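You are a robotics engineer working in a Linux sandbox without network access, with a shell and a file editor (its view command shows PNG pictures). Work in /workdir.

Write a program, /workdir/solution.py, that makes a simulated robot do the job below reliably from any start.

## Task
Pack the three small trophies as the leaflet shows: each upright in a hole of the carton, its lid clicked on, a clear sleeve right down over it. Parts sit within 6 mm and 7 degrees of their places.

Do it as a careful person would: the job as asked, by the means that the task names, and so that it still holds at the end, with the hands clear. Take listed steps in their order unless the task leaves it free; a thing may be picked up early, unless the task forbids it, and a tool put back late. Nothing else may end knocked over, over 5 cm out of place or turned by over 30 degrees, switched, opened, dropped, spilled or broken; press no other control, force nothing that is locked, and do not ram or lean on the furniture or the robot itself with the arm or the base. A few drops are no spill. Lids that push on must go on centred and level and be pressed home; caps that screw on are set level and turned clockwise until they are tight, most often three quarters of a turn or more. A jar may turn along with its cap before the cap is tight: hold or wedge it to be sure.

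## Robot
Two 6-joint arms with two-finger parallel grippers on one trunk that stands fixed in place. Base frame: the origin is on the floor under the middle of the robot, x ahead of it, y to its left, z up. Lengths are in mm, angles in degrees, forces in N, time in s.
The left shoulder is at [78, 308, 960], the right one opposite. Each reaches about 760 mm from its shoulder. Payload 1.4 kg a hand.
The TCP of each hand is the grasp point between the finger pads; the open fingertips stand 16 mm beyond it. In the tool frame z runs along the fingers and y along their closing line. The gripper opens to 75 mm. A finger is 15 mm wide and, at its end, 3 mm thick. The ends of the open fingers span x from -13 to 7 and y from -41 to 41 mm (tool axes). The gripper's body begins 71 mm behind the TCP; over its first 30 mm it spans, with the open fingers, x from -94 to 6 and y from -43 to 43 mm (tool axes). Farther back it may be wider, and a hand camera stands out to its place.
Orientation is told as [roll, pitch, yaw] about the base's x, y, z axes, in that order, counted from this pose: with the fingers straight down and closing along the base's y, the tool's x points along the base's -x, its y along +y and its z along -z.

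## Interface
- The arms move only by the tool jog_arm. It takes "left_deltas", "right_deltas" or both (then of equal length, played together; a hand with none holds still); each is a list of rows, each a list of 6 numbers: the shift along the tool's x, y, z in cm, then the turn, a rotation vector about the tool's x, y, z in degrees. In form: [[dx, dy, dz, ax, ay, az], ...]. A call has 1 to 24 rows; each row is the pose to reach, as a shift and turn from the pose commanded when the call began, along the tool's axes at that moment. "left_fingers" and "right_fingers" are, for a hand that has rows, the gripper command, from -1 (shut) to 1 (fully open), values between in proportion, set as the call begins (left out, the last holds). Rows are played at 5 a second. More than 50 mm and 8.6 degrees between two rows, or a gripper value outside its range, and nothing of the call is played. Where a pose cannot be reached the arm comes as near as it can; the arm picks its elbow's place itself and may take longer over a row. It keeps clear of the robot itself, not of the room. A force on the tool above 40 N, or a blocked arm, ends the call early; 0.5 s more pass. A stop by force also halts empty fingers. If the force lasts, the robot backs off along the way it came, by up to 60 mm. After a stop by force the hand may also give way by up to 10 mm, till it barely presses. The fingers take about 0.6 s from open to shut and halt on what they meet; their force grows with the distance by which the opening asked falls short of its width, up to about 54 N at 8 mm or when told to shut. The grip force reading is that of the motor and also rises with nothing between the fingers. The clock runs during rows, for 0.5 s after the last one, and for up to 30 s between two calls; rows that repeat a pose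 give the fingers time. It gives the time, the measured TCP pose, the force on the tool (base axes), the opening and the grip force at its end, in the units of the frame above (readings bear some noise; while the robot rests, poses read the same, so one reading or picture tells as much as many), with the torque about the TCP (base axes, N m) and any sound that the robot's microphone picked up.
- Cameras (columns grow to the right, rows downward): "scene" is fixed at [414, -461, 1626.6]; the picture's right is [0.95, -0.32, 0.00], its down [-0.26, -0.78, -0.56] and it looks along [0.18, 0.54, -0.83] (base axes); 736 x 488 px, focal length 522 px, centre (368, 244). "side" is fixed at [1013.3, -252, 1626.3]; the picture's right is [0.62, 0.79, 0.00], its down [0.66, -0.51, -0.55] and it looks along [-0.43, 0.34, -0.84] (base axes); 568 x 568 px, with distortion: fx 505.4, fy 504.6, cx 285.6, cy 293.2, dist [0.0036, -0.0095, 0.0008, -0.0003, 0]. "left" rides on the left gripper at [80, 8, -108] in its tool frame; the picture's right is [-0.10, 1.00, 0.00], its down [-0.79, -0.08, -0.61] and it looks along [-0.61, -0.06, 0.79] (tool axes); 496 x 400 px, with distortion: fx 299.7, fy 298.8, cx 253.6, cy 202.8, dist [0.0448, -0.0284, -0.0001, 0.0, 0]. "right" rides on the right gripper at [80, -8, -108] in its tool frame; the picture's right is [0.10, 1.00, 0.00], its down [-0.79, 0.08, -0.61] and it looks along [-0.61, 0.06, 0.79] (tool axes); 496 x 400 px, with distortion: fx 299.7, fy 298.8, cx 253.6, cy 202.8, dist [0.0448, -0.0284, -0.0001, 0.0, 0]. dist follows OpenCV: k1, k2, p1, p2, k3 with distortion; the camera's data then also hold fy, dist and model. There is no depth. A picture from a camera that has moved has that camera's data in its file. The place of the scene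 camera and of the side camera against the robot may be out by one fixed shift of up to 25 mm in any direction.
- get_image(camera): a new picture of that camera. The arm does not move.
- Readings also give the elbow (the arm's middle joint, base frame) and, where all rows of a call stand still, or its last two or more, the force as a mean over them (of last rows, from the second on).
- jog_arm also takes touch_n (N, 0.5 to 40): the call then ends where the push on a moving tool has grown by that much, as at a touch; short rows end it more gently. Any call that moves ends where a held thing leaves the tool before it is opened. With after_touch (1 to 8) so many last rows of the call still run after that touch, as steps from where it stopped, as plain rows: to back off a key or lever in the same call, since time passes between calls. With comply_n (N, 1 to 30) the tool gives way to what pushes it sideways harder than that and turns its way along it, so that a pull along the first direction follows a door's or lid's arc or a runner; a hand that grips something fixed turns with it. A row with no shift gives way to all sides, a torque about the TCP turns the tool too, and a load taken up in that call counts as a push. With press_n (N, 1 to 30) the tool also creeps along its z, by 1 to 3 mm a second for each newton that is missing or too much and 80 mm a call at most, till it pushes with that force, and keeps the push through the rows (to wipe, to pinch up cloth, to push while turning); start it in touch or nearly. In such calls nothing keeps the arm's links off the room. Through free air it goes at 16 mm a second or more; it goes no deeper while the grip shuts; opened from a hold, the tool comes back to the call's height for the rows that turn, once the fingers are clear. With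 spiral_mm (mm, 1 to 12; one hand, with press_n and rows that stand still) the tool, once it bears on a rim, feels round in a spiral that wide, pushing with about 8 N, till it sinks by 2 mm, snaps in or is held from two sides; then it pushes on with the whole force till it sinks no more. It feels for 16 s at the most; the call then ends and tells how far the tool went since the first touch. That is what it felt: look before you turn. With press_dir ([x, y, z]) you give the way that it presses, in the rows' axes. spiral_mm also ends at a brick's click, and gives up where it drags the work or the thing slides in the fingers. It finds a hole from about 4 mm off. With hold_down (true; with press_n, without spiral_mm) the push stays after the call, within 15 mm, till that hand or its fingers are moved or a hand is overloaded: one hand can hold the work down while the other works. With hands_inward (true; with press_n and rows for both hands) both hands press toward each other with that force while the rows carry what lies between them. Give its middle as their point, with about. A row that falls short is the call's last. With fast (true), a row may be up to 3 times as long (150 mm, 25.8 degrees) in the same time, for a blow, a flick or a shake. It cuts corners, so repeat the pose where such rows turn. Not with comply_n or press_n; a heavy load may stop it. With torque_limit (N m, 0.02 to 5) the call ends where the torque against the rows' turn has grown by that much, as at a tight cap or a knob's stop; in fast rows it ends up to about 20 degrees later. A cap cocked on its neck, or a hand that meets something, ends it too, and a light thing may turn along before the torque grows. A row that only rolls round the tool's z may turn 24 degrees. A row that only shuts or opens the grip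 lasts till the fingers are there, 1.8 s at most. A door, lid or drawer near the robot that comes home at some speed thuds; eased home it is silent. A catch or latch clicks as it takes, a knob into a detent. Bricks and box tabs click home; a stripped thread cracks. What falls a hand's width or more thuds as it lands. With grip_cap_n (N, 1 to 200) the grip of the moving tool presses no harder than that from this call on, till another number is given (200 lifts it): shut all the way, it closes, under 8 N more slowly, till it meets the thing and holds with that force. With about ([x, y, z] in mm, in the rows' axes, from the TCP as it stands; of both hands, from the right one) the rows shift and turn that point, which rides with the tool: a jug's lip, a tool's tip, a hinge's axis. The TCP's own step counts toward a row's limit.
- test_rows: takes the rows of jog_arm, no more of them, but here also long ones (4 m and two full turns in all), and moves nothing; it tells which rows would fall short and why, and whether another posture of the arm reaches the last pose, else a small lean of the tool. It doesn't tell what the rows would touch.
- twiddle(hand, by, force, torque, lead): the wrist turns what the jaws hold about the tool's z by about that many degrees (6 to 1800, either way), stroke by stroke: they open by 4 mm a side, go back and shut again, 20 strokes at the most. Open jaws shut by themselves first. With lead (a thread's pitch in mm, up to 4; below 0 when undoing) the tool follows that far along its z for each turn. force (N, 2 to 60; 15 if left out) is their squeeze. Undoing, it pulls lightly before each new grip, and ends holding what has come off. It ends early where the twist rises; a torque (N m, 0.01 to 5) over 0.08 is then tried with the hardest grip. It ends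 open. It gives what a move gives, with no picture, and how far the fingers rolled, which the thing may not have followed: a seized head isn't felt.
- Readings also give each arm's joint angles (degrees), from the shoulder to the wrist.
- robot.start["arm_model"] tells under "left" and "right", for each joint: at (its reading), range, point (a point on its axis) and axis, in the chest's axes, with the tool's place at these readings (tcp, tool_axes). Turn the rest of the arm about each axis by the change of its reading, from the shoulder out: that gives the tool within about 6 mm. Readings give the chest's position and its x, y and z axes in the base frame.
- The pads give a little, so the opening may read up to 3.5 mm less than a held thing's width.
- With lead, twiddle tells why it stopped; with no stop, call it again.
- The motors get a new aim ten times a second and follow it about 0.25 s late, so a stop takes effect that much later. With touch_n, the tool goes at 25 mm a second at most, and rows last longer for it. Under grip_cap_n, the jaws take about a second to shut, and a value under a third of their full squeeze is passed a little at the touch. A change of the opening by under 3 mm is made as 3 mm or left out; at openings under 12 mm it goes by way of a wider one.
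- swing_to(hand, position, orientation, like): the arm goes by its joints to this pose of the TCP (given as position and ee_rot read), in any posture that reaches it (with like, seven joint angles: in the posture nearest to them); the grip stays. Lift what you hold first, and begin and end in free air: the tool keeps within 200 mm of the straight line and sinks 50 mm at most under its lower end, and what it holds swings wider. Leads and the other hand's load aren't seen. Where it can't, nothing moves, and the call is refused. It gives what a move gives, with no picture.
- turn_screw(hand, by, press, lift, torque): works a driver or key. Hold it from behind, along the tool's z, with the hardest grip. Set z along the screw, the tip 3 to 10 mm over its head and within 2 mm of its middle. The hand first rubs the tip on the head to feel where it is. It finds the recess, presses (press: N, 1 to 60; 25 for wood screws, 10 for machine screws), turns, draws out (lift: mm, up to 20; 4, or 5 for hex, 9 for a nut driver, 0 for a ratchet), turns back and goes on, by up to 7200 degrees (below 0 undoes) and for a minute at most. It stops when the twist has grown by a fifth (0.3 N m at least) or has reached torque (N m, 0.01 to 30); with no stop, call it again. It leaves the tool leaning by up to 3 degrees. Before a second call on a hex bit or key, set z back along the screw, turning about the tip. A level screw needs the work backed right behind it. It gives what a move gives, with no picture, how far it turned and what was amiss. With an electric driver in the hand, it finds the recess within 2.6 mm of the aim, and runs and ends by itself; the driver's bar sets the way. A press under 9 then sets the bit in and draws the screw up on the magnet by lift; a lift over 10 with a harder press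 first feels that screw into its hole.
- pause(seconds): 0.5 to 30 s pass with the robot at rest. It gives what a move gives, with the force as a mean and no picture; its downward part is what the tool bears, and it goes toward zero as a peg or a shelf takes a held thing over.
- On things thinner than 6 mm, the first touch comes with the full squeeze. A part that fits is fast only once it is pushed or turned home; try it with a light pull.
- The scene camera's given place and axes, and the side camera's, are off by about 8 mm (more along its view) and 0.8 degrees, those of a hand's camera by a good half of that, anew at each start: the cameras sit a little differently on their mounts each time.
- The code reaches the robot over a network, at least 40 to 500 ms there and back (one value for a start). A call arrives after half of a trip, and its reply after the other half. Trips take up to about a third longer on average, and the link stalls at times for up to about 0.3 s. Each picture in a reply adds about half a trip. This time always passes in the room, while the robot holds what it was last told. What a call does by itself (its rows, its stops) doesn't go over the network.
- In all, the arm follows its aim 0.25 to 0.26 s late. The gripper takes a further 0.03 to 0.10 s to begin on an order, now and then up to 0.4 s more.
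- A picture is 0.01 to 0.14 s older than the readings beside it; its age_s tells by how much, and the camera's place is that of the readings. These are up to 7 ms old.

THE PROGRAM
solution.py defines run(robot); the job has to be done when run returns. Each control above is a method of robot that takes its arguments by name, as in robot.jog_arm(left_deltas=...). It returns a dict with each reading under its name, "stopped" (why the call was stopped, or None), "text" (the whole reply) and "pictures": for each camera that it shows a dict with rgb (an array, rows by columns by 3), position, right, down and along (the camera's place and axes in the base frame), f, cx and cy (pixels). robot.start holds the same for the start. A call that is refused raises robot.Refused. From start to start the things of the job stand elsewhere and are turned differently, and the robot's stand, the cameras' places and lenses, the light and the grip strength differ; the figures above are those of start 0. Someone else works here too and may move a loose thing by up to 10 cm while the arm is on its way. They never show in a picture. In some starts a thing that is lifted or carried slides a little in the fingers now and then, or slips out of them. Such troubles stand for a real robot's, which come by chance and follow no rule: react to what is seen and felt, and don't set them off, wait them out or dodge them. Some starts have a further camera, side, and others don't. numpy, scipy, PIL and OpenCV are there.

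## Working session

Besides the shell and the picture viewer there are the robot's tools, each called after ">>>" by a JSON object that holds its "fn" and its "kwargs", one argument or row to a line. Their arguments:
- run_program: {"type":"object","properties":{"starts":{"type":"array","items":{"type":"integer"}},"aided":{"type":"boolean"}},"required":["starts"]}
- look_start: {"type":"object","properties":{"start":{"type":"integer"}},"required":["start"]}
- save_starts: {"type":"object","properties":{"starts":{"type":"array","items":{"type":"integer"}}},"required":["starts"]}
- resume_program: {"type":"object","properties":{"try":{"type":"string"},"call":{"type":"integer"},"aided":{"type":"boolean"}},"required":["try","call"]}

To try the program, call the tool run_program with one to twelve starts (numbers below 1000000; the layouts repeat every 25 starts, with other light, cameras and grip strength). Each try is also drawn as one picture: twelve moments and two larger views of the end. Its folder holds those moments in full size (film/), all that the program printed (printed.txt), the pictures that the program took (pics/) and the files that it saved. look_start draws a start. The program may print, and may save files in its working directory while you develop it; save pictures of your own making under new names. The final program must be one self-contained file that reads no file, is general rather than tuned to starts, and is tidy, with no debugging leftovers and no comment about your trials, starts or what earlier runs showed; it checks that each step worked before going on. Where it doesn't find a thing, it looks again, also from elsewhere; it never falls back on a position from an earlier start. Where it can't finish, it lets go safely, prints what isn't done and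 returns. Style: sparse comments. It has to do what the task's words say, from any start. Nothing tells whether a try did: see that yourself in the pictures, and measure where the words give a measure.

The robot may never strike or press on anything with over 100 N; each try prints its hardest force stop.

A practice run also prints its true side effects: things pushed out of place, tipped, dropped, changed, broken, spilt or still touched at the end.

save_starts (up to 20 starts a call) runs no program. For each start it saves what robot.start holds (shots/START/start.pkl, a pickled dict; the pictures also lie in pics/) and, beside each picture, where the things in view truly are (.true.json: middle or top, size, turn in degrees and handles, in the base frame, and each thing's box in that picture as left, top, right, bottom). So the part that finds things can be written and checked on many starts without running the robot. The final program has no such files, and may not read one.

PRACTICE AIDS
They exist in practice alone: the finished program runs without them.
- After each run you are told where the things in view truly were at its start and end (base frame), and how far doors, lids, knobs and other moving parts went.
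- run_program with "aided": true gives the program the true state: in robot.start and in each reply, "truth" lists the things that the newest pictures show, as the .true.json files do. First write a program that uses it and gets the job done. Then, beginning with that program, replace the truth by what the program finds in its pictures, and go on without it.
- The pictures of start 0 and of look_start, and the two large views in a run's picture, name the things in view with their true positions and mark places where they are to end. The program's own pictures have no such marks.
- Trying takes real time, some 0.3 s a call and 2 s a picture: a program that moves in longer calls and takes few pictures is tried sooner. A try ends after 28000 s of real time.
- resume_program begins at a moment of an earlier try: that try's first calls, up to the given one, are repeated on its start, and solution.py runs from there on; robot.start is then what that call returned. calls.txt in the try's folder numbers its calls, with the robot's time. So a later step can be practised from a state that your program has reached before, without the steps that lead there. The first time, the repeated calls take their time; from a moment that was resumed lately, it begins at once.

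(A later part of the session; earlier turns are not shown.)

```bash
cd /workdir && cat src/g_job.py
```

```text
# ---------------------------------------------------------------- the job

GRIP_FORCE = {"trophy": 25, "lid": 200, "sleeve": 16}
LIFT = {"trophy": 70, "lid": 40, "sleeve": 40}
# Heights over its seat: where a part arrives, and where it passes the hole's mouth, the cup's rim, the ribs or the cell's walls.
HOVER = {"trophy": 52, "lid": 26, "sleeve": 178}
NARROWS = {"trophy": [(29, 14)], "lid": [(10, 1)], "sleeve": [(98, 80), (18, 3)]}
# What the other hand looks at meanwhile: heights over the seat, radius, and from what distance and elevation.
WATCHED = {"trophy": ((35, 70, 140), 25, 220, 45), "lid": ((-15, 25), 22, 160, 30), "sleeve": ((15, 25, 160), 36, 260, 35)}
MOST_TROUBLES = 20


class Job(Scene):
    def __init__(self, robot):
        super().__init__(robot)
        self.vacated, self.in_a_row = [], 0

    def look_posts(self, arm, part, tool, gap):
        """Postures just short of a grasp from which the part shows well: one from another angle, then the best."""
        pitch, back = grid([0, -15, 15, -30, 30, -45, 45, -60, 60], [APPROACH, APPROACH + 30])
        q = arm.inverse(tool @ turn("y", pitch) @ shift(z=-back))
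        able = [0, *np.flatnonzero((arm.room(q) > 3) & (self.clearance(arm, q, gap) > 15))]
        q, pitch, back = q[able], pitch[able], back[able]
        views = [self.last_view[arm].imagined(posture, gap) for posture in q]
        shown = [len(in_sight(part, view, self.things)[0]) * norm(np.cross(unit(view.frame[:3, 3] - part.middle), part.frame[:3, 2])) for view in views]
        merit = np.minimum(shown, 70) - np.abs(pitch) / 3 - back / 5
        best = merit.argmax()
        return q[[(merit + np.minimum(np.abs(pitch - pitch[best]), 30)).argmax(), best]]

    def grasp(self, arm, part, tool):
        """Takes a part from where it rests, or from the other hand."""
        other, hold = self.other(arm), inv(tool) @ part.frame
        gap = opening(part.kind, inv(hold))
        for _ in range(3):
            views, prior = ([self.picture(other)], gripped(other, 2)) if other.held is part else ([], resting(part, 6))
            for q in self.look_posts(arm, part, part.frame @ inv(hold), gap):
                self.travel(arm, q, gap)
                views.insert(0, self.picture(arm))
            if self.track(views, [part], [prior]) < 8:
                break
        else:
            raise Trouble(f"the {part.kind} does not keep still")
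        tool = part.frame @ inv(hold)
        if lean(inv(tool) @ arm.tool) > 8:
            self.travel(arm, arm.inverse(tool @ shift(z=-APPROACH)))
        for back in (APPROACH / 2, 0):
            arm.glide(tool @ shift(z=-back))
            arm.settle(tool @ shift(z=-back), within=1.3, tries=2)
        arm.send([arm.aim], 0, grip_cap_n=GRIP_FORCE[part.kind])
        height = along(inv(hold), 6)[2]
        if abs(arm.gap - width(part.kind, inv(hold))) > 6:
            self.let_go(arm, gap)
            raise Trouble(f"the {arm.side} hand missed the {part.kind}")
        hold = inv(arm.tool) @ part.frame @ shift(z=height)
        centred = shift(*hold[:3, 3] * [1, 0, 1]) @ turn("y", np.degrees(np.arctan2(hold[0, 2], hold[2, 2])))
        part.frame = arm.tool @ moved_onto(hold, centred) @ shift(z=-height)
        arm.take(part)

    def let_go(self, arm, least_gap=0.0):
        arm.release(max(arm.gap + 20, least_gap))
        arm.glide(arm.tool @ shift(z=-APPROACH))

    def rate_seat(self, arm, part, cell, grips):
        return self.rate(arm, part, self.seat(part.kind, cell), grips, HOVER[part.kind], 6 if part.kind == "lid" else 1)

    def rank_cells(self, kind):
        """A handicap for each open cell: how much harder the others get once it is filled."""
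        ghosts = {cell: Thing(kind, self.seat(kind, cell)) for cell in self.open_cells(kind)}

        def effort(cell):
            return np.mean([min(8, self.rate_seat(arm, ghosts[cell], cell, SETTING_HOLDS[kind])[0].min()) for arm in self.arms])

        now, harm = {cell: effort(cell) for cell in ghosts}, {}
        for cell, ghost in ghosts.items():
            self.things.append(ghost)
            harm[cell] = sum(effort(later) - now[later] for later in ghosts if later != cell)
            self.things.pop()
        return harm

    def setting_costs(self, arm, part, cells):
        return np.min([self.rate_seat(arm, part, cell, SETTING_HOLDS[part.kind])[0] + handicap for cell, handicap in cells.items()], 0)

    def fetch(self, parts, cells):
        """Picks up the part that takes the least trouble to get to one of the cells."""
        kind, options = parts[0].kind, []
        sets = {arm: self.setting_costs(arm, parts[0], cells) for arm in self.arms}
        for arm, part in itertools.product(self.arms, parts):
            lift = HOVER[kind] if self.over_carton(part) else LIFT[kind]
            # A part at the end of the reach goes first, while the way to it is free.
            urgency = max(min(norm((part.frame - a.base)[:2, 3]) for a in self.arms) - 720, 0) / 4
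            # A part held low has to change hands once, one held by its top twice; the last resort is to put it down on the way.
            for grips, onward in ((SETTING_HOLDS, sets[arm]), (LOW_HOLDS, sets[self.other(arm)].min() + 3.5), (TOP_HOLDS, sets[arm].min() + 7)):
                if kind in grips:
                    costs, tools = self.rate(arm, part, part.frame, grips[kind], lift)
                    costs += np.minimum(onward, 20) - urgency + self.in_a_row * (self.random.random(len(costs)) + self.random.random())
                    options.append((costs.min(), arm, part, tools[costs.argmin()], lift))
        cost, arm, part, tool, lift = min(options, key=lambda option: option[0])
        if cost == np.inf:
            raise Trouble(f"no {kind} can be reached")
        self.park(self.other(arm))
        self.grasp(arm, part, tool)
        if lean(part.frame) < 5 and not self.over_carton(part):
            self.vacated.append(part.frame[:3, 3])
        arm.glide(shift(z=lift) @ arm.tool)

    def over_carton(self, part):
        return (np.abs(place(inv(self.carton.frame), part.middle)[0, :2]) < [135, 55]).all()

    def hand_over(self, giver, cells):
        taker, part = self.other(giver), giver.held
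        if part.kind not in LOW_HOLDS:
            meeting = None
        elif at_top(part.kind, inv(giver.hold)):
            grips = LOW_HOLDS[part.kind]
            meeting = self.meeting(giver, grips, 2 * np.abs(grips[:, 2, 2] - 0.3) + self.setting_costs(giver, part, cells).min())
        else:
            meeting = self.meeting(giver, SETTING_HOLDS[part.kind], self.setting_costs(taker, part, cells))
        if meeting is None:
            return self.put_down(giver)
        gives, takes = meeting
        self.park(taker)
        self.travel(giver, giver.inverse(gives))
        self.grasp(taker, part, giver.tool @ inv(gives) @ takes)
        self.let_go(giver)
        self.park(giver)

    def put_down(self, arm):
        """Lays the held part on a free spot, if it can be where the other hand reaches it."""
        part, options = arm.held, []
        for spot in [*self.vacated, *place(self.bench, self.random.uniform([180, -90, 0], [400, 130, 0], (60, 3)))]:
            frame = shift(*spot) @ turn("z", self.random.uniform(0, 360)) @ (LYING_TROPHY if part.kind == "trophy" else np.eye(4))
            if self.distance(place(frame, part.skin()) * [1, 1, 0] + along(self.bench, 32) * UP, [part]).min() > 15:
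                costs, tools = self.rate(arm, part, frame, inv(arm.hold)[None], 60)
                again = self.rate(self.other(arm), part, frame, SETTING_HOLDS[part.kind], 60)[0].min()
                options.append((costs[0] + min(again, 10), tools[0]))
        cost, tool = min(options, key=lambda option: option[0], default=(np.inf, None))
        if cost == np.inf:
            raise Trouble(f"no room to put the {part.kind} down")
        self.park(self.other(arm))
        self.travel(arm, arm.inverse(shift(z=60) @ tool))
        arm.glide(tool)
        self.let_go(arm)

    def bearer(self, kind, cell):
        return self.placed("trophy", cell) if kind == "lid" else self.carton

    def line_up(self, arm, cell, posts, height, within):
        """Brings the held part over its seat, as the cameras see them; returns the tool's pose at the seat."""
        part, lid = arm.held, self.placed("lid", cell)
        below = [self.bearer(part.kind, cell)] + [lid] * (height == HOVER["sleeve"])
        for _ in range(6):
            surprise = self.track(self.watch(arm, posts), [part, *below], [gripped(arm), *(resting(thing, 4) for thing in below)])
            seat = self.seat(part.kind, cell)
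            if part.kind == "sleeve" and height > SLEEVE_HEIGHT / 2:
                # Till it is over the ribs, a sleeve follows the trophy's lean.
                seat = shift(*0.7 * (lid.frame - seat)[:2, 3]) @ seat
            goal, off = moved_onto(part.frame, seat) @ inv(arm.hold), inv(seat) @ part.frame
            if norm(off[:2, 3]) > 5 or lean(off) > 2:
                arm.glide(shift(z=height) @ goal)
            arm.settle(shift(z=height) @ goal, arm.hold[:3, 3], 0.7 * within)
            if surprise < 5 and norm(off[:2, 3]) < 3 * within and lean(off) < 2 * within:
                return goal
        raise Trouble(f"the {part.kind} will not line up")

    def creep(self, arm, goal, top, bottom):
        """Lowers the held part in small steps; tells whether it got down."""
        for height in np.repeat(np.arange(top - 3, bottom - 1, -3), 2):
            arm.settle(shift(z=height) @ goal, arm.hold[:3, 3], 1.2, 1)
            off = (arm.held.frame - shift(z=height) @ goal @ arm.hold)[:3, 3]
            if off[2] > 4.5 or norm(off[:2]) > 5:
                return False
        if arm.held.kind == "lid":
            arm.press(arm.held.frame[:3, 3], 22)
            return arm.snapped
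        return True

    def lower(self, arm, cell, posts):
        part, arm.snapped = arm.held, False
        goal = self.line_up(arm, cell, posts, HOVER[part.kind], 2.5)
        for top, bottom in NARROWS[part.kind]:
            for _ in range(3):
                arm.glide(shift(z=top) @ goal)
                goal = self.line_up(arm, cell, posts, top, 1.5)
                if self.creep(arm, goal, top, bottom):
                    break
            else:
                raise Trouble(f"the {part.kind} does not go home")
        if part.kind != "lid":
            arm.glide(shift(z=-1.5) @ goal, 0.2)
            if (part.frame - goal @ arm.hold)[2, 3] > 5:
                raise Trouble(f"the {part.kind} does not go right down")

    def watch_posts(self, arm, cell, tool):
        """Two postures from which the other hand sees the held part go into its seat."""
        part, watcher = arm.held, self.other(arm)
        heights, radius, distance, elevation = WATCHED[part.kind]
        points = place(self.seat(part.kind, cell), np.vstack([radius * SQUARE + z * UP for z in heights]))
        busy = arm.inverse(np.array([*shift(z=HOVER[part.kind] * np.array([0.2, 0, 0.5, 1])) @ tool, tool @ shift(z=-APPROACH)]))
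        own, eyes, posts = [part] + [t for t in self.things if t.cell == cell], [(tool @ arm.mount)[:3, 3]], []
        for _ in range(2):
            q = self.viewpoint(self.last_view[watcher], points, distance, elevation, eyes, own, busy)
            if q is not None:
                posts.append(q)
                eyes = [(watcher.forward(q) @ watcher.mount)[:3, 3]]
        return posts

    def set_in(self, arm, cell, tool):
        """Sets the held part in its place while the other hand watches."""
        part, watcher = arm.held, self.other(arm)
        base, hover = self.bearer(part.kind, cell), shift(z=HOVER[part.kind]) @ tool
        self.park(watcher)
        self.travel(arm, arm.inverse(hover))
        posts = self.watch_posts(arm, cell, tool)
        if posts:
            self.travel(watcher, posts[0], OPEN)
        try:
            self.lower(arm, cell, posts)
        except Trouble:
            if not (part.kind == "lid" and arm.snapped):
                arm.glide(shift(z=max(hover[2, 3] - arm.tool[2, 3], 5)) @ arm.tool)
                raise
        part.frame = moved_onto(part.frame, self.seat(part.kind, cell))
        self.let_go(arm)
        part.cell = cell
        self.track(self.watch(arm, posts), [part, base], [resting(part, 1.5, 5), resting(base, 3)])
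        if not self.seated(part, cell):
            part.cell = None
            raise Trouble(f"the {part.kind} did not stay in its place")

    def advance(self, kind):
        """Takes the next step toward having one more part of a kind in its place."""
        cells, arm = self.rank_cells(kind), next((arm for arm in self.arms if arm.held), None)
        if arm is None:
            parts = [part for part in self.all(kind) if part.cell is None]
            if not parts:
                raise Trouble(f"a {kind} is nowhere to be seen")
            return self.fetch([part for part in parts if self.over_carton(part)] or parts, cells)
        if arm.held.kind != kind:
            return self.put_down(arm)
        rated = {cell: self.rate_seat(arm, arm.held, cell, inv(arm.hold)[None]) for cell in cells}
        cell = min(cells, key=lambda cell: rated[cell][0][0] + cells[cell])
        costs, tools = rated[cell]
        return self.set_in(arm, cell, tools[0]) if costs[0] < np.inf else self.hand_over(arm, cells)

    def pack(self):
        self.explore()
        troubles, fresh = 0, False
        for _ in range(70):
            try:
                if not fresh:
                    self.take_stock(widely=self.in_a_row > 1)
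                    fresh = True
                kind = next((kind for kind in PARTS if self.open_cells(kind)), None)
                if kind is None:
                    return
                self.advance(kind)
                self.in_a_row = 0
            except Trouble as trouble:
                print(f"Trying again: {trouble}.")
                troubles, self.in_a_row, fresh = troubles + 1, self.in_a_row + 1, False
                if troubles > MOST_TROUBLES or self.in_a_row > 4:
                    break
        raise Trouble("too much went wrong")

    def withdraw(self):
        for arm in sorted(self.arms, key=lambda arm: arm.held is not None):
            with contextlib.suppress(Trouble):
                if arm.held:
                    self.put_down(arm)
                self.park(arm)


def run(robot):
    job = Job(robot)
    try:
        job.pack()
    except (Trouble, robot.Refused) as trouble:
        print(f"Giving up: {trouble}.")
    job.withdraw()
    missing = [f"{kind} in cell {cell + 1}" for kind in PARTS for cell in range(3) if not job.placed(kind, cell)]
    print("Not done: " + ", ".join(missing) + "." if missing else "All three trophies are packed.")
```

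```bash
cd /workdir && for f in fake.py fk.sh dev.py dbg.py opt.py ld.py verr.py t.py ev.sh ed.py sv.py reg.py; do echo "=== $f"; cat $f; done; ls runs | tail -30
```

```text
=== fake.py
# offline planning test on saved starts: kinematic robot, truth instead of pictures
exec(open('ld.py').read())
import common, traceback
class Fake:
    class Refused(Exception): pass
    def __init__(s,n):
        s.start=dict(common.start(n)); s.start['truth']=common.truth(n); s.last=s.start; s.st=dict(s.start); s.t=0
    def jog_arm(s,**k):
        for a in s.job.arms:
            if a.side+'_deltas' in k:
                R=np.array(k[a.side+'_deltas'])*[10,10,10,1,1,1]; F=from_step(np.vstack([np.zeros(6),R])); d=to_step(inv(F[:-1])@F[1:])
                if norm(d[:,:3],axis=1).max()>50 or norm(d[:,3:],axis=1).max()>8.6: raise s.Refused('row too long')
                T=a.nominal_base@inv(a.base)@a.forward(a.aim)@F[-1]@turn('y',180); s.t+=len(R)*.2+.8
                s.st[a.side+'_position']=T[:3,3]; s.st[a.side+'_ee_rot']=Rotation.from_matrix(T[:3,:3]).as_euler('xyz',degrees=True)
                if a.side+'_fingers' in k:
                    g=(k[a.side+'_fingers']+1)*37.5
                    if g==0:
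                        p=along(a.tool,5); t=min([t for t in s.job.things if t.kind in SHAPES],key=lambda t:t.distance(p[None])[0]); g=2*np.interp(place(inv(t.frame),p)[0,2],*np.reshape(SHAPES[t.kind],(-1,2)).T)
                    s.st[a.side+'_finger_gap']=g
        return dict(s.st,text='',stopped=None,heard='snap')
class FJ(Job):
    def picture(s,arm):
        T=arm.nominal_base@inv(arm.base)@arm.forward(arm.motor)@arm.nominal_mount; p=dict(s.robot.start['pictures'][arm.side],right=T[:3,0],down=T[:3,1],along=T[:3,2],position=T[:3,3])
        s.last_view[arm]=View(p,arm,s.other(arm)); return s.last_view[arm]
    def explore(s):
        for a in s.arms: a.correct(np.r_[s.random.normal(0,[.3,.7,.7,2,2,2]),np.zeros(12)]); a.read(s.robot.start); a.aim=a.motor.copy()
        for a in s.arms: s.park(a)
        for a in s.arms:
            for q in np.c_[SWEEP_TURNS[a.side],SWEEP]: s.travel(a,q,OPEN)
            s.park(a); s.picture(a)
        s.rb=s.robot; s.d=np.zeros(3); sync(s); s.bench=s.crate.frame; s.out=[str([len(s.all(k)) for k in PARTS]).replace('[3, 3, 3]','')]
    def survey(s,widely=False):
        for a in s.arms:
            if not a.held: s.park(a)
        s.tray_top=12
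    def track(s,*a): return 0
    def grasp(s,arm,part,tool):
        h=inv(part.frame)@tool; s.out.append(f'{part.kind[0]}{arm.side[0].upper()}{"^" if at_top(part.kind,h) else "_"}{(180-lean(h))*np.sign(-h[2,0]):.0f}'); super().grasp(arm,part,tool)
    def set_in(s,arm,cell,tool):
        c=s.clearance(arm,arm.inverse(tool)[None],opening(arm.held.kind,inv(arm.hold)),(None,None),[arm.held],True)[0]; s.out[-1]+=f'>{cell}'+(f'(c{c:.0f})' if c<4 else ''); super().set_in(arm,cell,tool)
        w=s.other(arm); d=norm((w.tool@w.mount-tool)[:3,3])
        if d>330: s.out[-1]+=f'(w{d:.0f})'
    def viewpoint(s,*a):
        q=super().viewpoint(*a)
        if q is None: s.out.append('NOVIEW')
        return q
    def route(s,arm,goal,gap=None,margin=22.):
        try: return super().route(arm,goal,gap,margin)
        except NoWay:
            if margin<10: s.out.append(f'[{arm.q.round()}->{goal.round()} {s.clearance(arm,np.array([arm.q,goal]),gap)} {s.clearance(arm,np.array([arm.q,goal]),gap,alone=True)}]')
            raise
    def put_down(s,arm): s.out.append('PUT'); super().put_down(arm)
MOST_TROUBLES=1; Arm.FRICTION_LAG=Arm.LAG_UNDER_LOAD=np.zeros(6)
if __name__=='__main__':
  for n in eval(sys.argv[1]):
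    if len({t['name'] for t in common.truth(n)}&set(KIND))<5: continue
    rb=Fake(n); J=rb.job=FJ(rb); J.random=np.random.default_rng(n); t0=time.time(); J.out=[]; print=lambda *a:J.out.append('!'+a[0][14:])
    try: J.pack()
    except Trouble as e: J.out.append('FAIL '+str(e))
    except Exception: traceback.print_exc()
    sys.stdout.write(f'{n} {" ".join(J.out)} {rb.t:.0f}s {time.time()-t0:.0f}\n'); sys.stdout.flush()
=== fk.sh
#!/bin/bash
cd /workdir; export OMP_NUM_THREADS=1 OPENBLAS_NUM_THREADS=1; python3 fake.py "range($1,$2,2)" > /tmp/o1 & python3 fake.py "range($1+1,$2,2)" > /tmp/o2; wait; cat /tmp/o1 /tmp/o2 | sort -n > /tmp/fk.txt; grep -E '!|PUT|NOVIEW|FAIL|s[LR]_' /tmp/fk.txt | sed 's/  */ /g'; echo total $(wc -l < /tmp/fk.txt) doubles $(grep -o 'tR_' /tmp/fk.txt | wc -l)
=== dev.py
# ---- dev harness
import pickle, sys, time, traceback
np.set_printoptions(suppress=True, precision=2, linewidth=200)
class Rec:
    def __init__(s, robot):
        s.r = robot; s.start = robot.start; s.Refused = robot.Refused; s.log = [robot.start]; s.last = robot.start
    def __getattr__(s, n):
        def f(**k):
            r = getattr(s.r, n)(**k); r['call'] = (n, dict(k)); s.log.append(r); s.last = r
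            if n == 'get_image': r['tag'] = ''; print(f'  #{len(s.log)-1} pic', k['camera'])
            else:
                sd = 'right' if 'right_deltas' in k else 'left'
                ex = {a: b for a, b in r.items() if a not in s.start and 'allow' not in a and 'mean force' not in a and a not in ('call', 'truth')}
                print(f'  #{len(s.log)-1} t={r["clock"]}', sd[0], len(k.get(sd + '_deltas', [])), {a: (np.round(b, 2).tolist()) for a, b in k.items() if 'deltas' not in a} or '', 'p', r[sd + '_position'], 'F', r[sd + '_contact_force'], 'gap', r[sd + '_finger_gap'], r[sd + '_finger_force'], r['stopped'] or '', ex or '')
            sys.stdout.flush()
            return r
        return f
def harness(body):
    def run(robot):
        out = sys.stdout; sys.stdout = open('log.txt', 'w'); rb = Rec(robot)
        try: body(rb)
        except Exception: traceback.print_exc(file=sys.stdout); traceback.print_exc(file=out)
        finally: pickle.dump(rb.log, open('log.pkl', 'wb')); sys.stdout.flush(); sys.stdout = out
    return run
=== dbg.py
# ---- dev: tracing
SNAPS = []
KIND = {'three-cell carton':'carton','small crate':'crate','small trophy':'trophy','small lid':'lid','clear sleeve':'sleeve'}
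def desc(t): return f'{t.kind}{"" if t.cell is None else t.cell} {t.frame[:3,3].round(1)} ax{t.frame[:3,2].round(2)} m{t.match:.2f} n{t.seen} e{t.evidence:.1f}'
_Job = Job
class Job(_Job):
    def snap(s, what, **k):
        SNAPS.append(dict(what=what, n=len(s.robot.log)-1, cal=[np.r_[a.offsets,a.mount_error,a.trim_error] for a in s.arms], bench=s.bench,
            things=[(t.kind,t.frame.copy(),t.cell) for t in s.things], vacated=list(s.vacated),
            arms=[dict(motor=a.motor.copy(),aim=a.aim.copy(),slack=a.slack.copy(),bent=a.bent.copy(),gap=a.gap,held=s.things.index(a.held) if a.held in s.things else None,hold=a.hold) for a in s.arms], **k))
        return SNAPS[-1]
    def picture(s, arm):
        v = super().picture(arm); v.i = len(s.robot.log)-1
        SNAPS.append(dict(what='view', n=v.i, side=s.arms.index(arm), bent=v.bent, gap=v.gap, other=v.other_state[1:])); return v
    def track(s, views, things, priors, *a, **k):
        sn = s.snap('track', views=[v.i for v in views], which=[s.things.index(t) for t in things], priors=priors); b=[t.frame for t in things]; t0=time.process_time()
        try: return super().track(views, things, priors, *a, **k)
        finally:
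            sn['after']=[t.frame.copy() for t in things]
            for t,f in zip(things,b): print(f'   track#{sn["n"]}', desc(t), 'moved', (t.frame-f)[:3,3].round(1), f'{lean(inv(f)@t.frame):.1f}deg {time.process_time()-t0:.1f}s')
    def survey(s, *a, **k):
        s.snap('survey'); print('== survey', a, k)
        try: super().survey(*a, **k)
        finally:
            for t in s.things: print('   ', desc(t))
            for a in s.arms: print('   cal', a.offsets, a.mount_error, a.trim_error)
    def advance(s, kind, *a):
        s.snap('advance'); print(f'== advance {kind} #{len(s.robot.log)-1} t={s.robot.last.get("clock")}')
        if kind in STOP_AT: raise SystemExit
        return super().advance(kind, *a)
    def grasp(s, arm, part, tool, *a):
        h=inv(part.frame)@tool; print(f'== grasp {arm.side} {desc(part)} h{h[2,3]:.0f} tilt {(180-lean(h))*np.sign(-h[2,0]):.0f} q', arm.inverse(tool)); return super().grasp(arm,part,tool,*a)
    def set_in(s, arm, cell, tool):
        print(f'== set_in {arm.side} cell {cell} q', arm.inverse(tool)); return super().set_in(arm,cell,tool)
    def put_down(s, arm): print('== put_down'); return super().put_down(arm)
    def seated(s, part, cell):
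        off = inv(s.seat(part.kind, cell)) @ part.frame; r = super().seated(part, cell)
        if norm(off[:3,3])<40: print('   seated?', part.kind, cell, off[:3,3].round(1), f'{lean(off):.1f}', r)
        return r
STOP_AT = ()
_run = run
def body(rb):
    try: _run(rb)
    except SystemExit: pass
    finally: pickle.dump(SNAPS, open('snaps.pkl','wb'))
def run(robot):
    harness(body)(robot)
    L=[l.strip()[:150] for l in open('log.txt') if l.startswith(('Trying','Giving','Not done','All three'))]; print('\n'.join(L))
_settle = Arm.settle
def settle(a, goal, point=(0,0,0), *x, **k):
    m = lambda: (place(a.tool, np.array([point], float)) - place(goal, np.array([point], float)))[0].round(1)
    b, n = m(), len(a.robot.log); _settle(a, goal, point, *x, **k)
    if len(a.robot.log) > n: print('  # settle', len(a.robot.log)-n, b, '->', m())
Arm.settle = settle
_creep = _Job.creep
def creep(s, arm, goal, *a):
    r = _creep(s, arm, goal, *a); print('   creep', a, r, (arm.held.frame - goal @ arm.hold)[:3,3].round(1), f'#{len(s.robot.log)-1}'); return r
_Job.creep = creep
=== opt.py
MOST_TROUBLES = 8
=== ld.py
import pickle,time,types,glob,sys
for f in sorted(glob.glob('/workdir/src/[a-z]_*.py')): exec(compile(open(f).read(),f,'exec'))
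np.set_printoptions(suppress=True,precision=2,linewidth=220)
from sheet import sheet
def loadlog(run): return pickle.load(open(glob.glob(f'/workdir/runs/{run}*/log.pkl')[0],'rb'))
def track(run,side):
    log=loadlog(run); a=Arm(types.SimpleNamespace(start=log[0]),side); T=a.forward(a.aim)
    for i,r in enumerate(log[1:],1):
        n,k=r['call']
        if 'clock' not in r: continue
        a.read(r)
        if side+'_deltas' in k: T=T@from_step(np.array(k[side+'_deltas'][-1])*[10,10,10,1,1,1])
        elif n!='pause': continue
        ax,at=a.axes(a.motor); p=a.forward(a.motor)[:3,3]
        tau=(ax*(np.cross((p-at)/1000,r[side+'_contact_force'])+r[side+'_wrist_torque'])).sum(1)
        yield i,r,a.inverse(T),a.motor,tau
exec(open('/workdir/aid.py').read())
def views(run,first=None,cal=True):
    log=loadlog(run); s=int(glob.glob(f'/workdir/runs/{run}*')[0].split('start')[1]); rb=types.SimpleNamespace(start=log[0],last=log[0]); W,L,R=setup(rb,s); V=[]
    for i,r in enumerate(log):
        if 'clock' in r:
            for a in W.arms: a.read(r)
        if 'tag' in r:
            c=list(r['pictures'])[0]; k=c=='right'; v=View(r['pictures'][c],W.arms[k],W.arms[1-k]); v.i=i; v.truth=r.get('truth'); V.append(v)
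    return W,V
def overlay(v,things,others=(),z=2,crop=None):
    im=cv2.resize((255*(v.rgb[...,::-1]/255.)**.75).astype(np.uint8),None,fx=z,fy=z,interpolation=cv2.INTER_CUBIC); U=[]
    for t in things:
        eye=v.frame[:3,3]; p,n,c=outline(t.kind,place(inv(t.frame),eye)[0]); p=place(t.frame,p); u=v.project(p)
        ok=(sample(v.layers()[2],u)>.99)&~hidden(eye,p,[o for o in others if o is not t],*v.other)
        for a in u[ok]: cv2.circle(im,tuple(((a+.5)*z*16-8).astype(int)),16,(0,0,255),-1,cv2.LINE_AA,4); U.append(a)
    if crop and U:
        U=np.array(U); c=(U.max(0)+U.min(0))/2*z; h=(np.ptp(U,axis=0).max()/2+10)*z; k=crop/2/h
        im=cv2.warpAffine(im,np.array([[k,0,crop/2-k*c[0]],[0,k,crop/2-k*c[1]]]),(crop,crop))
    elif crop: return None
    return im
import os
def survey(run):
    log=loadlog(run); rb=types.SimpleNamespace(start=log[0],last=log[0]); A=[Arm(rb,'left'),Arm(rb,'right')]; V=[]
    for i,r in enumerate(log):
        if 'clock' in r:
            for a in A: a.read(r)
        if 'tag' in r:
            c=list(r['pictures'])[0]; k=c=='right'; v=View(r['pictures'][c],A[k],A[1-k]); v.i=i; V.append(v)
    f=f'/tmp/cal_{run}.pkl'
    if not os.path.exists(f):
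        C=Calibration(A)
        for a in A: C.measure_fingers(a,[v for v in V[:12] if v.arm is a])
        for v in V[:22]: C.add(v)
        C.solve([60,30,12,6,3,2,1.5,1.5]); pickle.dump([np.r_[a.offsets,a.mount_error,a.trim_error] for a in A],open(f,'wb'))
    for a,o in zip(A,pickle.load(open(f,'rb'))): a.correct(o)
    W=Space(A); W.rb=rb; W.d=np.zeros(3); return W,V
R18=[f'018_start{s}/' for s in (2,64,22,17,35,0,8,34)]
def loadlog(run): return pickle.load(open(glob.glob(f'/workdir/runs/{run}'+('' if 'start' in run else '*')+'/log.pkl')[0],'rb'))
R18=[r[:-1] for r in R18]
def planmap(views,corner,extent,colour,level,others,cell=1.5):
    size=tuple(int(e/cell) for e in extent); height,width=views[0].rgb.shape[:2]; pixels=vec(np.arange(4,width,8),np.arange(4,height,8)[:,None]); total=0; floor=corner@shift(z=level)
    for view in views:
        st=np.maximum(-view.rays(pixels)[...,2],0); ground=view.on_plane(pixels[st>.4],floor[2,3]); st[st>.4]*=~hidden(view.frame[:3,3],ground,others,*view.other)
        weight=view.layers()[2]*cv2.resize(np.float32(ramp(st,.4,1)**2),(width,height))
        warp=view.lens@(inv(view.frame)@floor)[:3,[0,1,3]]*[cell,cell,1]
        total+=cv2.warpPerspective(cv2.merge([cv2.blur(view.colour(colour),(3,3))*weight,weight]),warp,size,flags=cv2.INTER_LINEAR|cv2.WARP_INVERSE_MAP)*(view.frame[2,3]>floor[2,3]+30)
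    return (total[...,0]/(total[...,1]+.05))[::-1]
def grey(a): return cv2.cvtColor(np.uint8(np.clip(a,0,1)*255),cv2.COLOR_GRAY2BGR)
def sideimg(t,v,H,R,k=8):
    eye=place(inv(t.frame),v.frame[:3,3])[0]; s=unit(np.cross(UP,eye)); h,r=np.meshgrid(np.arange(-8,H+8,1/k),np.arange(-R,R,1/k))
    u=v.project(place(t.frame,r[...,None]*s+h[...,None]*UP)); w=sample(v.layers()[2],u)[...,None]*np.exp(-((h-eye[2])/norm(eye[:2])/.3)**2)[...,None]
    return np.dstack([sample(v.rgb.astype(np.float32),u)[...,::-1]*w,w])
def sideshow(tot,kind,H,R,k=8):
    im=np.uint8(255*np.clip(tot[...,:3]/(tot[...,3:]+1e-6)/255,0,1)**.7)
    for z0,r0,z1,r1,c in SURFACES[kind]:
        for s in (-1,1): cv2.line(im,(int((z0+8)*k),int((R+s*r0)*k)),(int((z1+8)*k),int((R+s*r1)*k)),(0,0,255) if c is not None else (255,255,255),1)
    for z in range(0,H+1,10): cv2.putText(im,str(z),(int((z+8)*k),14),0,.45,(255,255,255)); cv2.line(im,(int((z+8)*k),0),(int((z+8)*k),30),(255,255,255))
    return im
_L={}
def load(run):
    if run not in _L: _L.clear(); _L[run]=(pickle.load(open(f'/workdir/runs/{run}/log.pkl','rb')),pickle.load(open(f'/workdir/runs/{run}/snaps.pkl','rb')))
    return _L[run]
def restore(run,sn):
    log,S=load(run); J=Job(types.SimpleNamespace(start=log[0])); J.bench=sn['bench']; J.things=[]
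    for k,f,c in sn['things']: t=Thing(k,f); t.cell=c; J.things.append(t)
    J.carton=(J.all('carton') or [None])[0]; J.tray_top=12
    for a,c,s in zip(J.arms,sn['cal'],sn['arms']):
        a.correct(c); a.__dict__.update(s); a.held=None if s['held'] is None else J.things[s['held']]
    return J
def getview(run,J,n):
    log,S=load(run); s=next(s for s in S if s['what']=='view' and s['n']==n); a=J.arms[s['side']]; keep=dict(a.__dict__); f=a.held and a.held.frame
    v=View(log[n]['pictures'][a.side],a,J.other(a)); a.__dict__.update(keep); v.bent,v.gap=s['bent'],s['gap']; v.other_state=(J.other(a),*s['other']); v.i=n; v.truth=log[n].get('truth'); J.last_view[a]=v
    if a.held: a.held.frame=f
    return v
def tracks(run,only=None):
    for sn in load(run)[1]:
        if sn['what']=='track' and (only is None or sn['n'] in only):
            J=restore(run,sn); yield sn,J,[getview(run,J,n) for n in sn.get('views') or [sn['n']+1+k for k in range(len(sn['eyes']))]],[J.things[i] for i in sn['which']]
def label(im,s): return cv2.putText(im,s,(4,16),0,.55,(0,255,255),2)
def tile(ims,cols,path='/tmp/o.png'):
    ims=[i for i in ims if i is not None]; ims+=[ims[0]*0]*(-len(ims)%cols); cv2.imwrite(path,np.vstack([np.hstack(ims[i:i+cols]) for i in range(0,len(ims),cols)]))
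_tile=tile
def tile(ims,cols,path='/tmp/o.png'):
    _tile(ims,cols,path); im=cv2.imread(path); k=min(1,1600/im.shape[1]); cv2.imwrite(path,cv2.resize(im,None,fx=k,fy=k,interpolation=cv2.INTER_AREA))
=== verr.py
# per-view joint errors from epipolar matches with all other views
exec(open('ld.py').read())
from scipy.optimize import least_squares
run=sys.argv[1]; log,S=load(run); sn=[s for s in S if s['what']=='advance'][0]; J=restore(run,sn)
ns=[s['n'] for s in S if s['what']=='view' and s['n']<int(sys.argv[2])]
V=[getview(run,J,n) for n in ns]; C=Calibration(J.arms)
for v in V: C.add(v)
V=C.views; M=np.vstack(C.matches); owner=np.repeat(np.arange(len(V)),[len(v.spots) for v in V])
seen=np.vstack([(v.spots-v.lens[:2,2])/np.diag(v.lens)[:2] for v in V]); loc=unit(vec(*seen.T,1)); E=np.zeros((len(V),6))
fr=lambda i,e:V[i].arm.forward(V[i].bent+V[i].arm.offsets+e)@V[i].arm.mount
for it,sc in enumerate((6,2,1)):
  F=np.array([fr(i,E[i]) for i in range(len(V))])
  for i,v in enumerate(V):
    m=np.vstack([M[owner[M[:,0]]==i],M[owner[M[:,1]]==i][:,::-1]])
    if len(m)<30: continue
    o=owner[m[:,1]]; r2=np.einsum('nij,nj->ni',F[o,:3,:3],loc[m[:,1]])
    def res(e):
        f=fr(i,e); r1=loc[m[:,0]]@f[:3,:3].T; b=f[:3,3]-F[o,:3,3]; a1,a2=np.cross(b,r1),np.cross(b,r2)
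        d=300*(a1*r2).sum(1)/np.sqrt((a1**2+a2**2).sum(1)); return np.r_[np.sign(d)*np.sqrt(np.log1p((d/sc)**2)),e/[.2,.2,.2,1,1,1]]
    E[i]=least_squares(res,E[i]).x; v.n=len(m)
for v,e in zip(V,E):
    if np.abs(e).max()>float(sys.argv[3]):
        k=max(j for j in range(v.i) if 'call' in log[j] and v.arm.side+'_deltas' in log[j]['call'][1]); rows=np.array(log[k]['call'][1][v.arm.side+'_deltas'])
        print(v.i,v.arm.side[0],getattr(v,'n',0),'e',e.round(1),'q',v.bent.round(),'load',v.arm.load(v.bent)[1:5].round(1))
print(len(V),'rms',np.sqrt((E**2).mean(0)),'median',np.median(np.abs(E),0))
pickle.dump([(v.i,v.arm.side,getattr(v,'n',0),v.bent,e) for v,e in zip(V,E)],open(f'/tmp/verr_{run}.pkl','wb'))
=== t.py

def body(rb):
    rb.start['pictures']={c:rb.r.get_image(camera=c)['pictures'][c] for c in ('left','right')}
    J=Job(rb); a=J.arms[0]; J.bench=np.array([[-0.0006622999473983096, 0.9999997806793655, -5.526979266312212e-13, 423.5194143501623], [-0.9999997806793657, -0.0006622999473983091, 8.333820580328426e-13, 316.7636964637817], [8.330156048398062e-13, 5.532497447356768e-13, 0.9999999999999999, 733.7469853191346], [0.0, 0.0, 0.0, 1.0]]); J.things=[Thing(k,np.array(f)) for k,f in [('crate', [[-0.0025, 1.0, -0.0033, 424.7319], [-1.0, -0.0025, 0.0031, 317.2442], [0.0031, 0.0033, 1.0, 733.4404], [0.0, 0.0, 0.0, 1.0]]), ('carton', [[0.0324, 0.9995, -0.0005, 418.1148], [-0.9995, 0.0324, 0.0005, 22.6343], [0.0005, 0.0005, 1.0, 732.9507], [0.0, 0.0, 0.0, 1.0]]), ('sleeve', [[-0.0007, 1.0, -0.0015, 486.0784], [-1.0, -0.0007, 0.0006, -262.9066], [0.0006, 0.0015, 1.0, 737.269], [0.0, 0.0, 0.0, 1.0]]), ('sleeve', [[-0.0007, 1.0, 0.0005, 384.2868], [-1.0, -0.0007, -0.0011, -256.6548], [-0.0011, -0.0005, 1.0, 736.8847], [0.0, 0.0, 0.0, 1.0]]), ('sleeve', [[-0.0007, 1.0, -0.0013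, 589.1489], [-1.0, -0.0007, 0.0004, -268.2005], [0.0004, 0.0013, 1.0, 737.1151], [0.0, 0.0, 0.0, 1.0]]), ('trophy', [[0.0973, 0.001, 0.9953, 349.8182], [-0.0001, 1.0, -0.001, 236.5699], [-0.9953, 0.0, 0.0973, 749.3505], [0.0, 0.0, 0.0, 1.0]]), ('trophy', [[0.0637, -0.0062, 0.998, 352.7829], [-0.001, 1.0, 0.0063, 398.1854], [-0.998, -0.0014, 0.0637, 752.4236], [0.0, 0.0, 0.0, 1.0]]), ('trophy', [[-0.0782, 0.0098, -0.9969, 500.3728], [-0.0006, -1.0, -0.0098, 318.0638], [-0.9969, -0.0002, 0.0782, 750.3345], [0.0, 0.0, 0.0, 1.0]]), ('lid', [[-0.0007, 1.0, -0.0, 583.7879], [-1.0, -0.0007, 0.0005, -175.6802], [0.0005, 0.0, 1.0, 739.2883], [0.0, 0.0, 0.0, 1.0]]), ('lid', [[-0.0007, 1.0, -0.0004, 492.9117], [-1.0, -0.0007, 0.0008, -170.6363], [0.0008, 0.0004, 1.0, 738.0075], [0.0, 0.0, 0.0, 1.0]]), ('lid', [[-0.0003, 1.0, -0.0051, 402.0739], [-1.0, -0.0003, 0.004, -166.4453], [0.004, 0.0051, 1.0, 738.9349], [0.0, 0.0, 0.0, 1.0]])]]
    for b,c in zip(J.arms,[[0.361, -0.176, 0.262, -0.496, 2.64, -0.982, 1.912, 0.446, -8.121, -0.06, 0.307, -0.027, -2.098, 1.038, -0.389, 0.068, -0.246, -0.0], [0.14, -0.469, -0.758, -0.467, -1.138, -1.294, 0.152, 0.171, -3.42, -0.632, -0.142, 0.64, 2.098, -1.039, 0.389, -0.062, 0.246, 0.0]]): b.correct(np.array(c))
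    for q in [[-18.7, 12.0, 150.0, -14.6, 23.3, 57.7], [13.3, -0.2, 146.0, -14.9, 93.0, -82.7], [30.5, -4.5, 142.0, 3.4, 109.8, -55.6], [-4.5, 3.1, 138.0, -10.1, 72.9, 75.2], [12.3, -12.0, 134.0, 38.6, 59.5, 81.2], [-7.0, -0.3, 130.0, 29.0, 76.5, 89.3], [2.1, -21.7, 126.0, 38.0, 95.3, -48.9], [-1.4, -8.6, 122.0, 57.7, 59.5, 94.8], [32.9, -6.4, 118.0, 54.9, 99.2, -82.0], [-11.3, 18.5, 114.0, 34.1, 55.9, 80.4], [-17.8, -9.5, 110.0, 62.2, 66.7, 11.3], [10.6, 12.7, 106.0, 40.6, 90.6, -93.4], [3.0, 6.0, 102.0, 32.7, 103.7, -85.8], [31.5, 4.8, 98.0, 55.3, 101.3, -91.2], [-10.8, 22.9, 94.0, 68.3, 66.4, 58.1], [15.8, 11.8, 90.0, 62.6, 104.0, 32.3], [-20.3, 31.6, 88.0, 56.8, 39.6, 65.7], [-14.6, 34.0, 86.7, 62.0, 55.1, 14.6], [-3.5, 35.7, 85.3, 53.0, 47.5, 1.4], [30.1, 33.2, 84.0, 56.3, 90.5, 95.2], [15.0, 35.0, 82.7, 47.2, 70.8, 11.3], [-4.6, 29.7, 81.4, 57.8, 59.5, -36.3], [29.3, 22.0, 80.0, 61.5, 108.2, -56.1], [14.1, 31.9, 78.7, 54.8, 83.5, -59.0], [19.4, 33.3, 77.4, 43.7, 76.2, 48.0], [-9.2, 29.3, 76.1, 58.4, 73.3, -62.8], [17.9, 32.2, 74.8, 57.5, 96.0, 17.4], [30.7, 45.9, 73.4, 48.2, 129.8, -46.1], [22.7, 38.1, 72.1, 64.4, 82.8, -65.5], [20.4, 29.6, 70.8, 63.7, 83.3, 64.9], [15.9, 44.4, 69.4, 52.3, 62.5, -0.0], [6.3, 27.2, 68.1, 69.1, 74.7, -37.9], [27.5, 45.5, 66.8, 66.2, 121.2, -88.6], [14.2, 42.1, 65.4, 61.5, 74.9, 53.1], [14.3, 44.1, 64.1, 67.9, 54.9, 39.0], [-2.0, 41.9, 62.8, 59.3, 72.2, -5.0], [32.0, 44.9, 61.5, 61.9, 117.7, -11.9], [27.6, 50.6, 60.2, 65.6, 84.7, -57.3], [11.2, 32.8, 58.8, 66.2, 94.7, -92.1], [3.7, 38.1, 57.5, 69.3, 95.7, -25.9], [-5.2, 47.2, 56.1, 68.5, 41.6, 84.8], [31.9, 51.3, 54.9, 69.6, 119.9, 42.8], [33.8, 53.2, 53.6, 64.5, 79.3, 40.4], [28.5, 52.5, 52.2, 66.8, 70.2, 82.4], [33.7, 41.4, 50.9, 67.2, 98.7, -95.5], [27.9, 52.7, 49.6, 63.5, 94.6, 25.7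], [22.2, 48.2, 48.3, 67.8, 107.7, 3.0], [29.4, 49.7, 46.9, 69.2, 101.0, -26.3], [4.6, 46.9, 45.7, 68.6, 53.4, 72.5], [31.8, 48.5, 44.2, 64.2, 100.1, 88.2], [28.2, 50.4, 42.9, 69.5, 88.7, -45.5], [27.4, 52.0, 41.6, 69.1, 85.7, 41.5], [27.7, 53.7, 40.9, 57.7, 67.4, 58.3], [25.6, 60.2, 38.5, 66.7, 74.7, 37.3], [12.4, 50.0, 37.6, 66.7, 59.2, 99.3], [30.7, 60.3, 35.5, 68.3, 98.1, 64.4], [30.7, 60.3, 35.5, 68.3, 98.1, 64.4], [21.8, 49.8, 33.7, 63.0, 68.8, 87.3], [21.8, 49.8, 33.7, 63.0, 68.8, 87.3], [21.8, 49.8, 33.7, 63.0, 68.8, 87.3]]:
        try: J.travel(a,np.array(q))
        except Trouble as e: print(e)
        J.picture(a)
run=harness(body)
=== ev.sh
#!/bin/bash
# events only
cat /workdir/runs/$1/log.txt | sed "s/  */ /g;s/\[ /[/g" | grep -v '^ #' | cut -c1-${2:-170}
=== ed.py
def sub(path, old, new, count=1):
    path={'a':'a_geom','b':'b_arm','c':'c_calib','d':'d_see','e':'e_plan','f':'f_look','g':'g_job'}[path]; path=f'/workdir/src/{path}.py'
    s=open(path).read(); assert old in s, (path, old); open(path,'w').write(s.replace(old,new,count))
def block(path, start, end, new):
    p={'a':'a_geom','b':'b_arm','c':'c_calib','d':'d_see','e':'e_plan','f':'f_look','g':'g_job'}[path]; p=f'/workdir/src/{p}.py'
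    s=open(p).read(); i=s.index(start); j=s.index(end,i+1) if end else len(s); open(p,'w').write(s[:i]+new+s[j:])
=== sv.py
# sv.py runs : redo all logged surveys
exec(open('ld.py').read())
from multiprocessing import Pool
def redo(run,k):
    S=load(run)[1]; i=[i for i,s in enumerate(S) if s['what']=='survey'][k]; j=next((j for j in range(i+1,len(S)) if S[j]['what']!='view'),len(S))
    sn=dict(S[i]); sn['cal']=S[min(j,len(S)-1)].get('cal',sn['cal']); J=restore(run,sn); V=[getview(run,J,s['n']) for s in S[i+1:j]]
    J.look_round=lambda w:V; J.calibration.solve=lambda *a:0
    try: J.survey()
    except Trouble as e: print(e)
    return J,V
def one(run):
    out=[]
    for k in range(sum(s['what']=='survey' for s in load(run)[1])):
        J,V=redo(run,k); T=[(KIND.get(u['name']),np.array(u['centre'])) for v in V for u in v.truth or []]
        bad=lambda t:'' if t.seen==0 or not T or any(k==t.kind and norm(c-t.middle)<30 for k,c in T) else '!'
        out.append(f'{run[9:]}.{k} {len(V)}v '+' '.join(f'{t.kind[:2]}{t.evidence:.1f}{bad(t)}' if t.seen else t.kind[:2] for t in J.things[1:])+('' if len(J.things)==11 else ' MISSING'))
    return out
if __name__=='__main__':
    runs=[os.path.basename(p) for a in sys.argv[1:] for p in sorted(glob.glob(f'runs/{a}*'))]
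    print('\n'.join(sum(Pool(2).map(one,runs,1),[])))
=== reg.py
# reg.py runs... : re-run all logged tracks, compare with truth
exec(open('ld.py').read())
from multiprocessing import Pool
def tru(v,t):
    c=[np.array(u['centre']) for u in v.truth or [] if KIND.get(u['name'])==t.kind]
    m=along(t.frame,{'carton':19,'lid':19,'sleeve':80,'trophy':75}[t.kind])
    return min(c,key=lambda c:norm(c-m))-m if c else np.full(3,np.nan)
def one(run):
    out=[]; mine=None; K=os.environ.get('K')
    for sn,J,V,T in tracks(run,[s['n'] for s in load(run)[1] if s['what']=='track' and K in (None,s['things'][s['which'][0]][0])]):
        b=[t.frame for t in T]; held=[a for a in J.arms if a.held is T[0]]; P=list(sn['priors'])
        if held and len(T)>1:
            if mine is not None: held[0].hold=mine
            P[0]=gripped(held[0]); b[0]=T[0].frame=P[0][0]
        for t,p in zip(T,P): locate(t,V,p,J.things)
        fit(T,V,P,J.things,4)
        mine=inv(held[0].tool)@T[0].frame if held and len(T)>1 else None
        E=[np.nanmedian([e for e in (tru(v,t) for v in V) if not norm(e)>40] or [np.full(3,np.nan)],0) for t in T]
        out.append(dict(run=run,n=sn['n'],mode='pick' if len(V)==1 else 'over' if len(T)==1 else 'set' if held else 'check',kinds=[t.kind for t in T],m=[t.match for t in T],seen=[t.seen for t in T],e=[t.evidence for t in T],E=E,moved=[(t.frame-f)[:3,3] for t,f in zip(T,b)]))
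    return out
if __name__=='__main__':
    import warnings; warnings.simplefilter('ignore')
    if os.environ.get('X'): exec(os.environ['X'])
    runs=[os.path.basename(p) for a in sys.argv[1:] for p in sorted(glob.glob(f'runs/{a}*'))]
    R=sum(Pool(2).map(one,runs,1),[]); pickle.dump(R,open('/tmp/reg.pkl','wb'))
    for key in sorted({(r['kinds'][0],r['mode']) for r in R}):
        S=[r for r in R if (r['kinds'][0],r['mode'])==key]
        s=f'{key} {len(S)} m {np.percentile([r["m"][0] for r in S],[0,10,50])} e {np.percentile([r["e"][0] for r in S],[0,10,50])}'
        if key[1] in('set','check'): s+=f' base e {np.percentile([min(r["e"][1:]) for r in S],[0,10,50])}'
        if key[0]=='sleeve' and key[1]!='pick':
            D=np.array([r['E'][0]-r['E'][1] for r in S]); s+=f' err xy {np.nanpercentile(norm(D[:,:2],axis=1),[50,90,100])} z {np.nanpercentile(D[:,2],[0,10,50,90,100])}'
        print(s)
    print('low:',' '.join(f'{r["run"][9:]}#{r["n"]}:{r["mode"]}:{r["kinds"][int(np.argmin(r["e"]))][:2]}{min(r["e"]):.1f}' for r in R if min(r['e'])<1.3))
    if os.environ.get('V'):
      for r in R:
        if r['kinds'][0]=='sleeve' and r['mode']=='set':
            d=r['E'][0]-r['E'][1]
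            if np.hypot(*d[:2])>2.8 or abs(d[2]-1)>2.5: print(r['run'][9:],r['n'],d.round(1),r['moved'][0].round(1),round(r['m'][0],2),end='; ')
024_start2
025_start2
026_start100
026_start101
026_start102
026_start103
026_start104
026_start105
026_start106
026_start107
027_start103
027_start104
027_start105
027_start108
027_start109
027_start110
027_start111
027_start112
027_start113
027_start114
027_start115
027_start116
028_start111
029_start111
030_start111
031_start111
032_start111
033_start116
034_start108
035_start115
```

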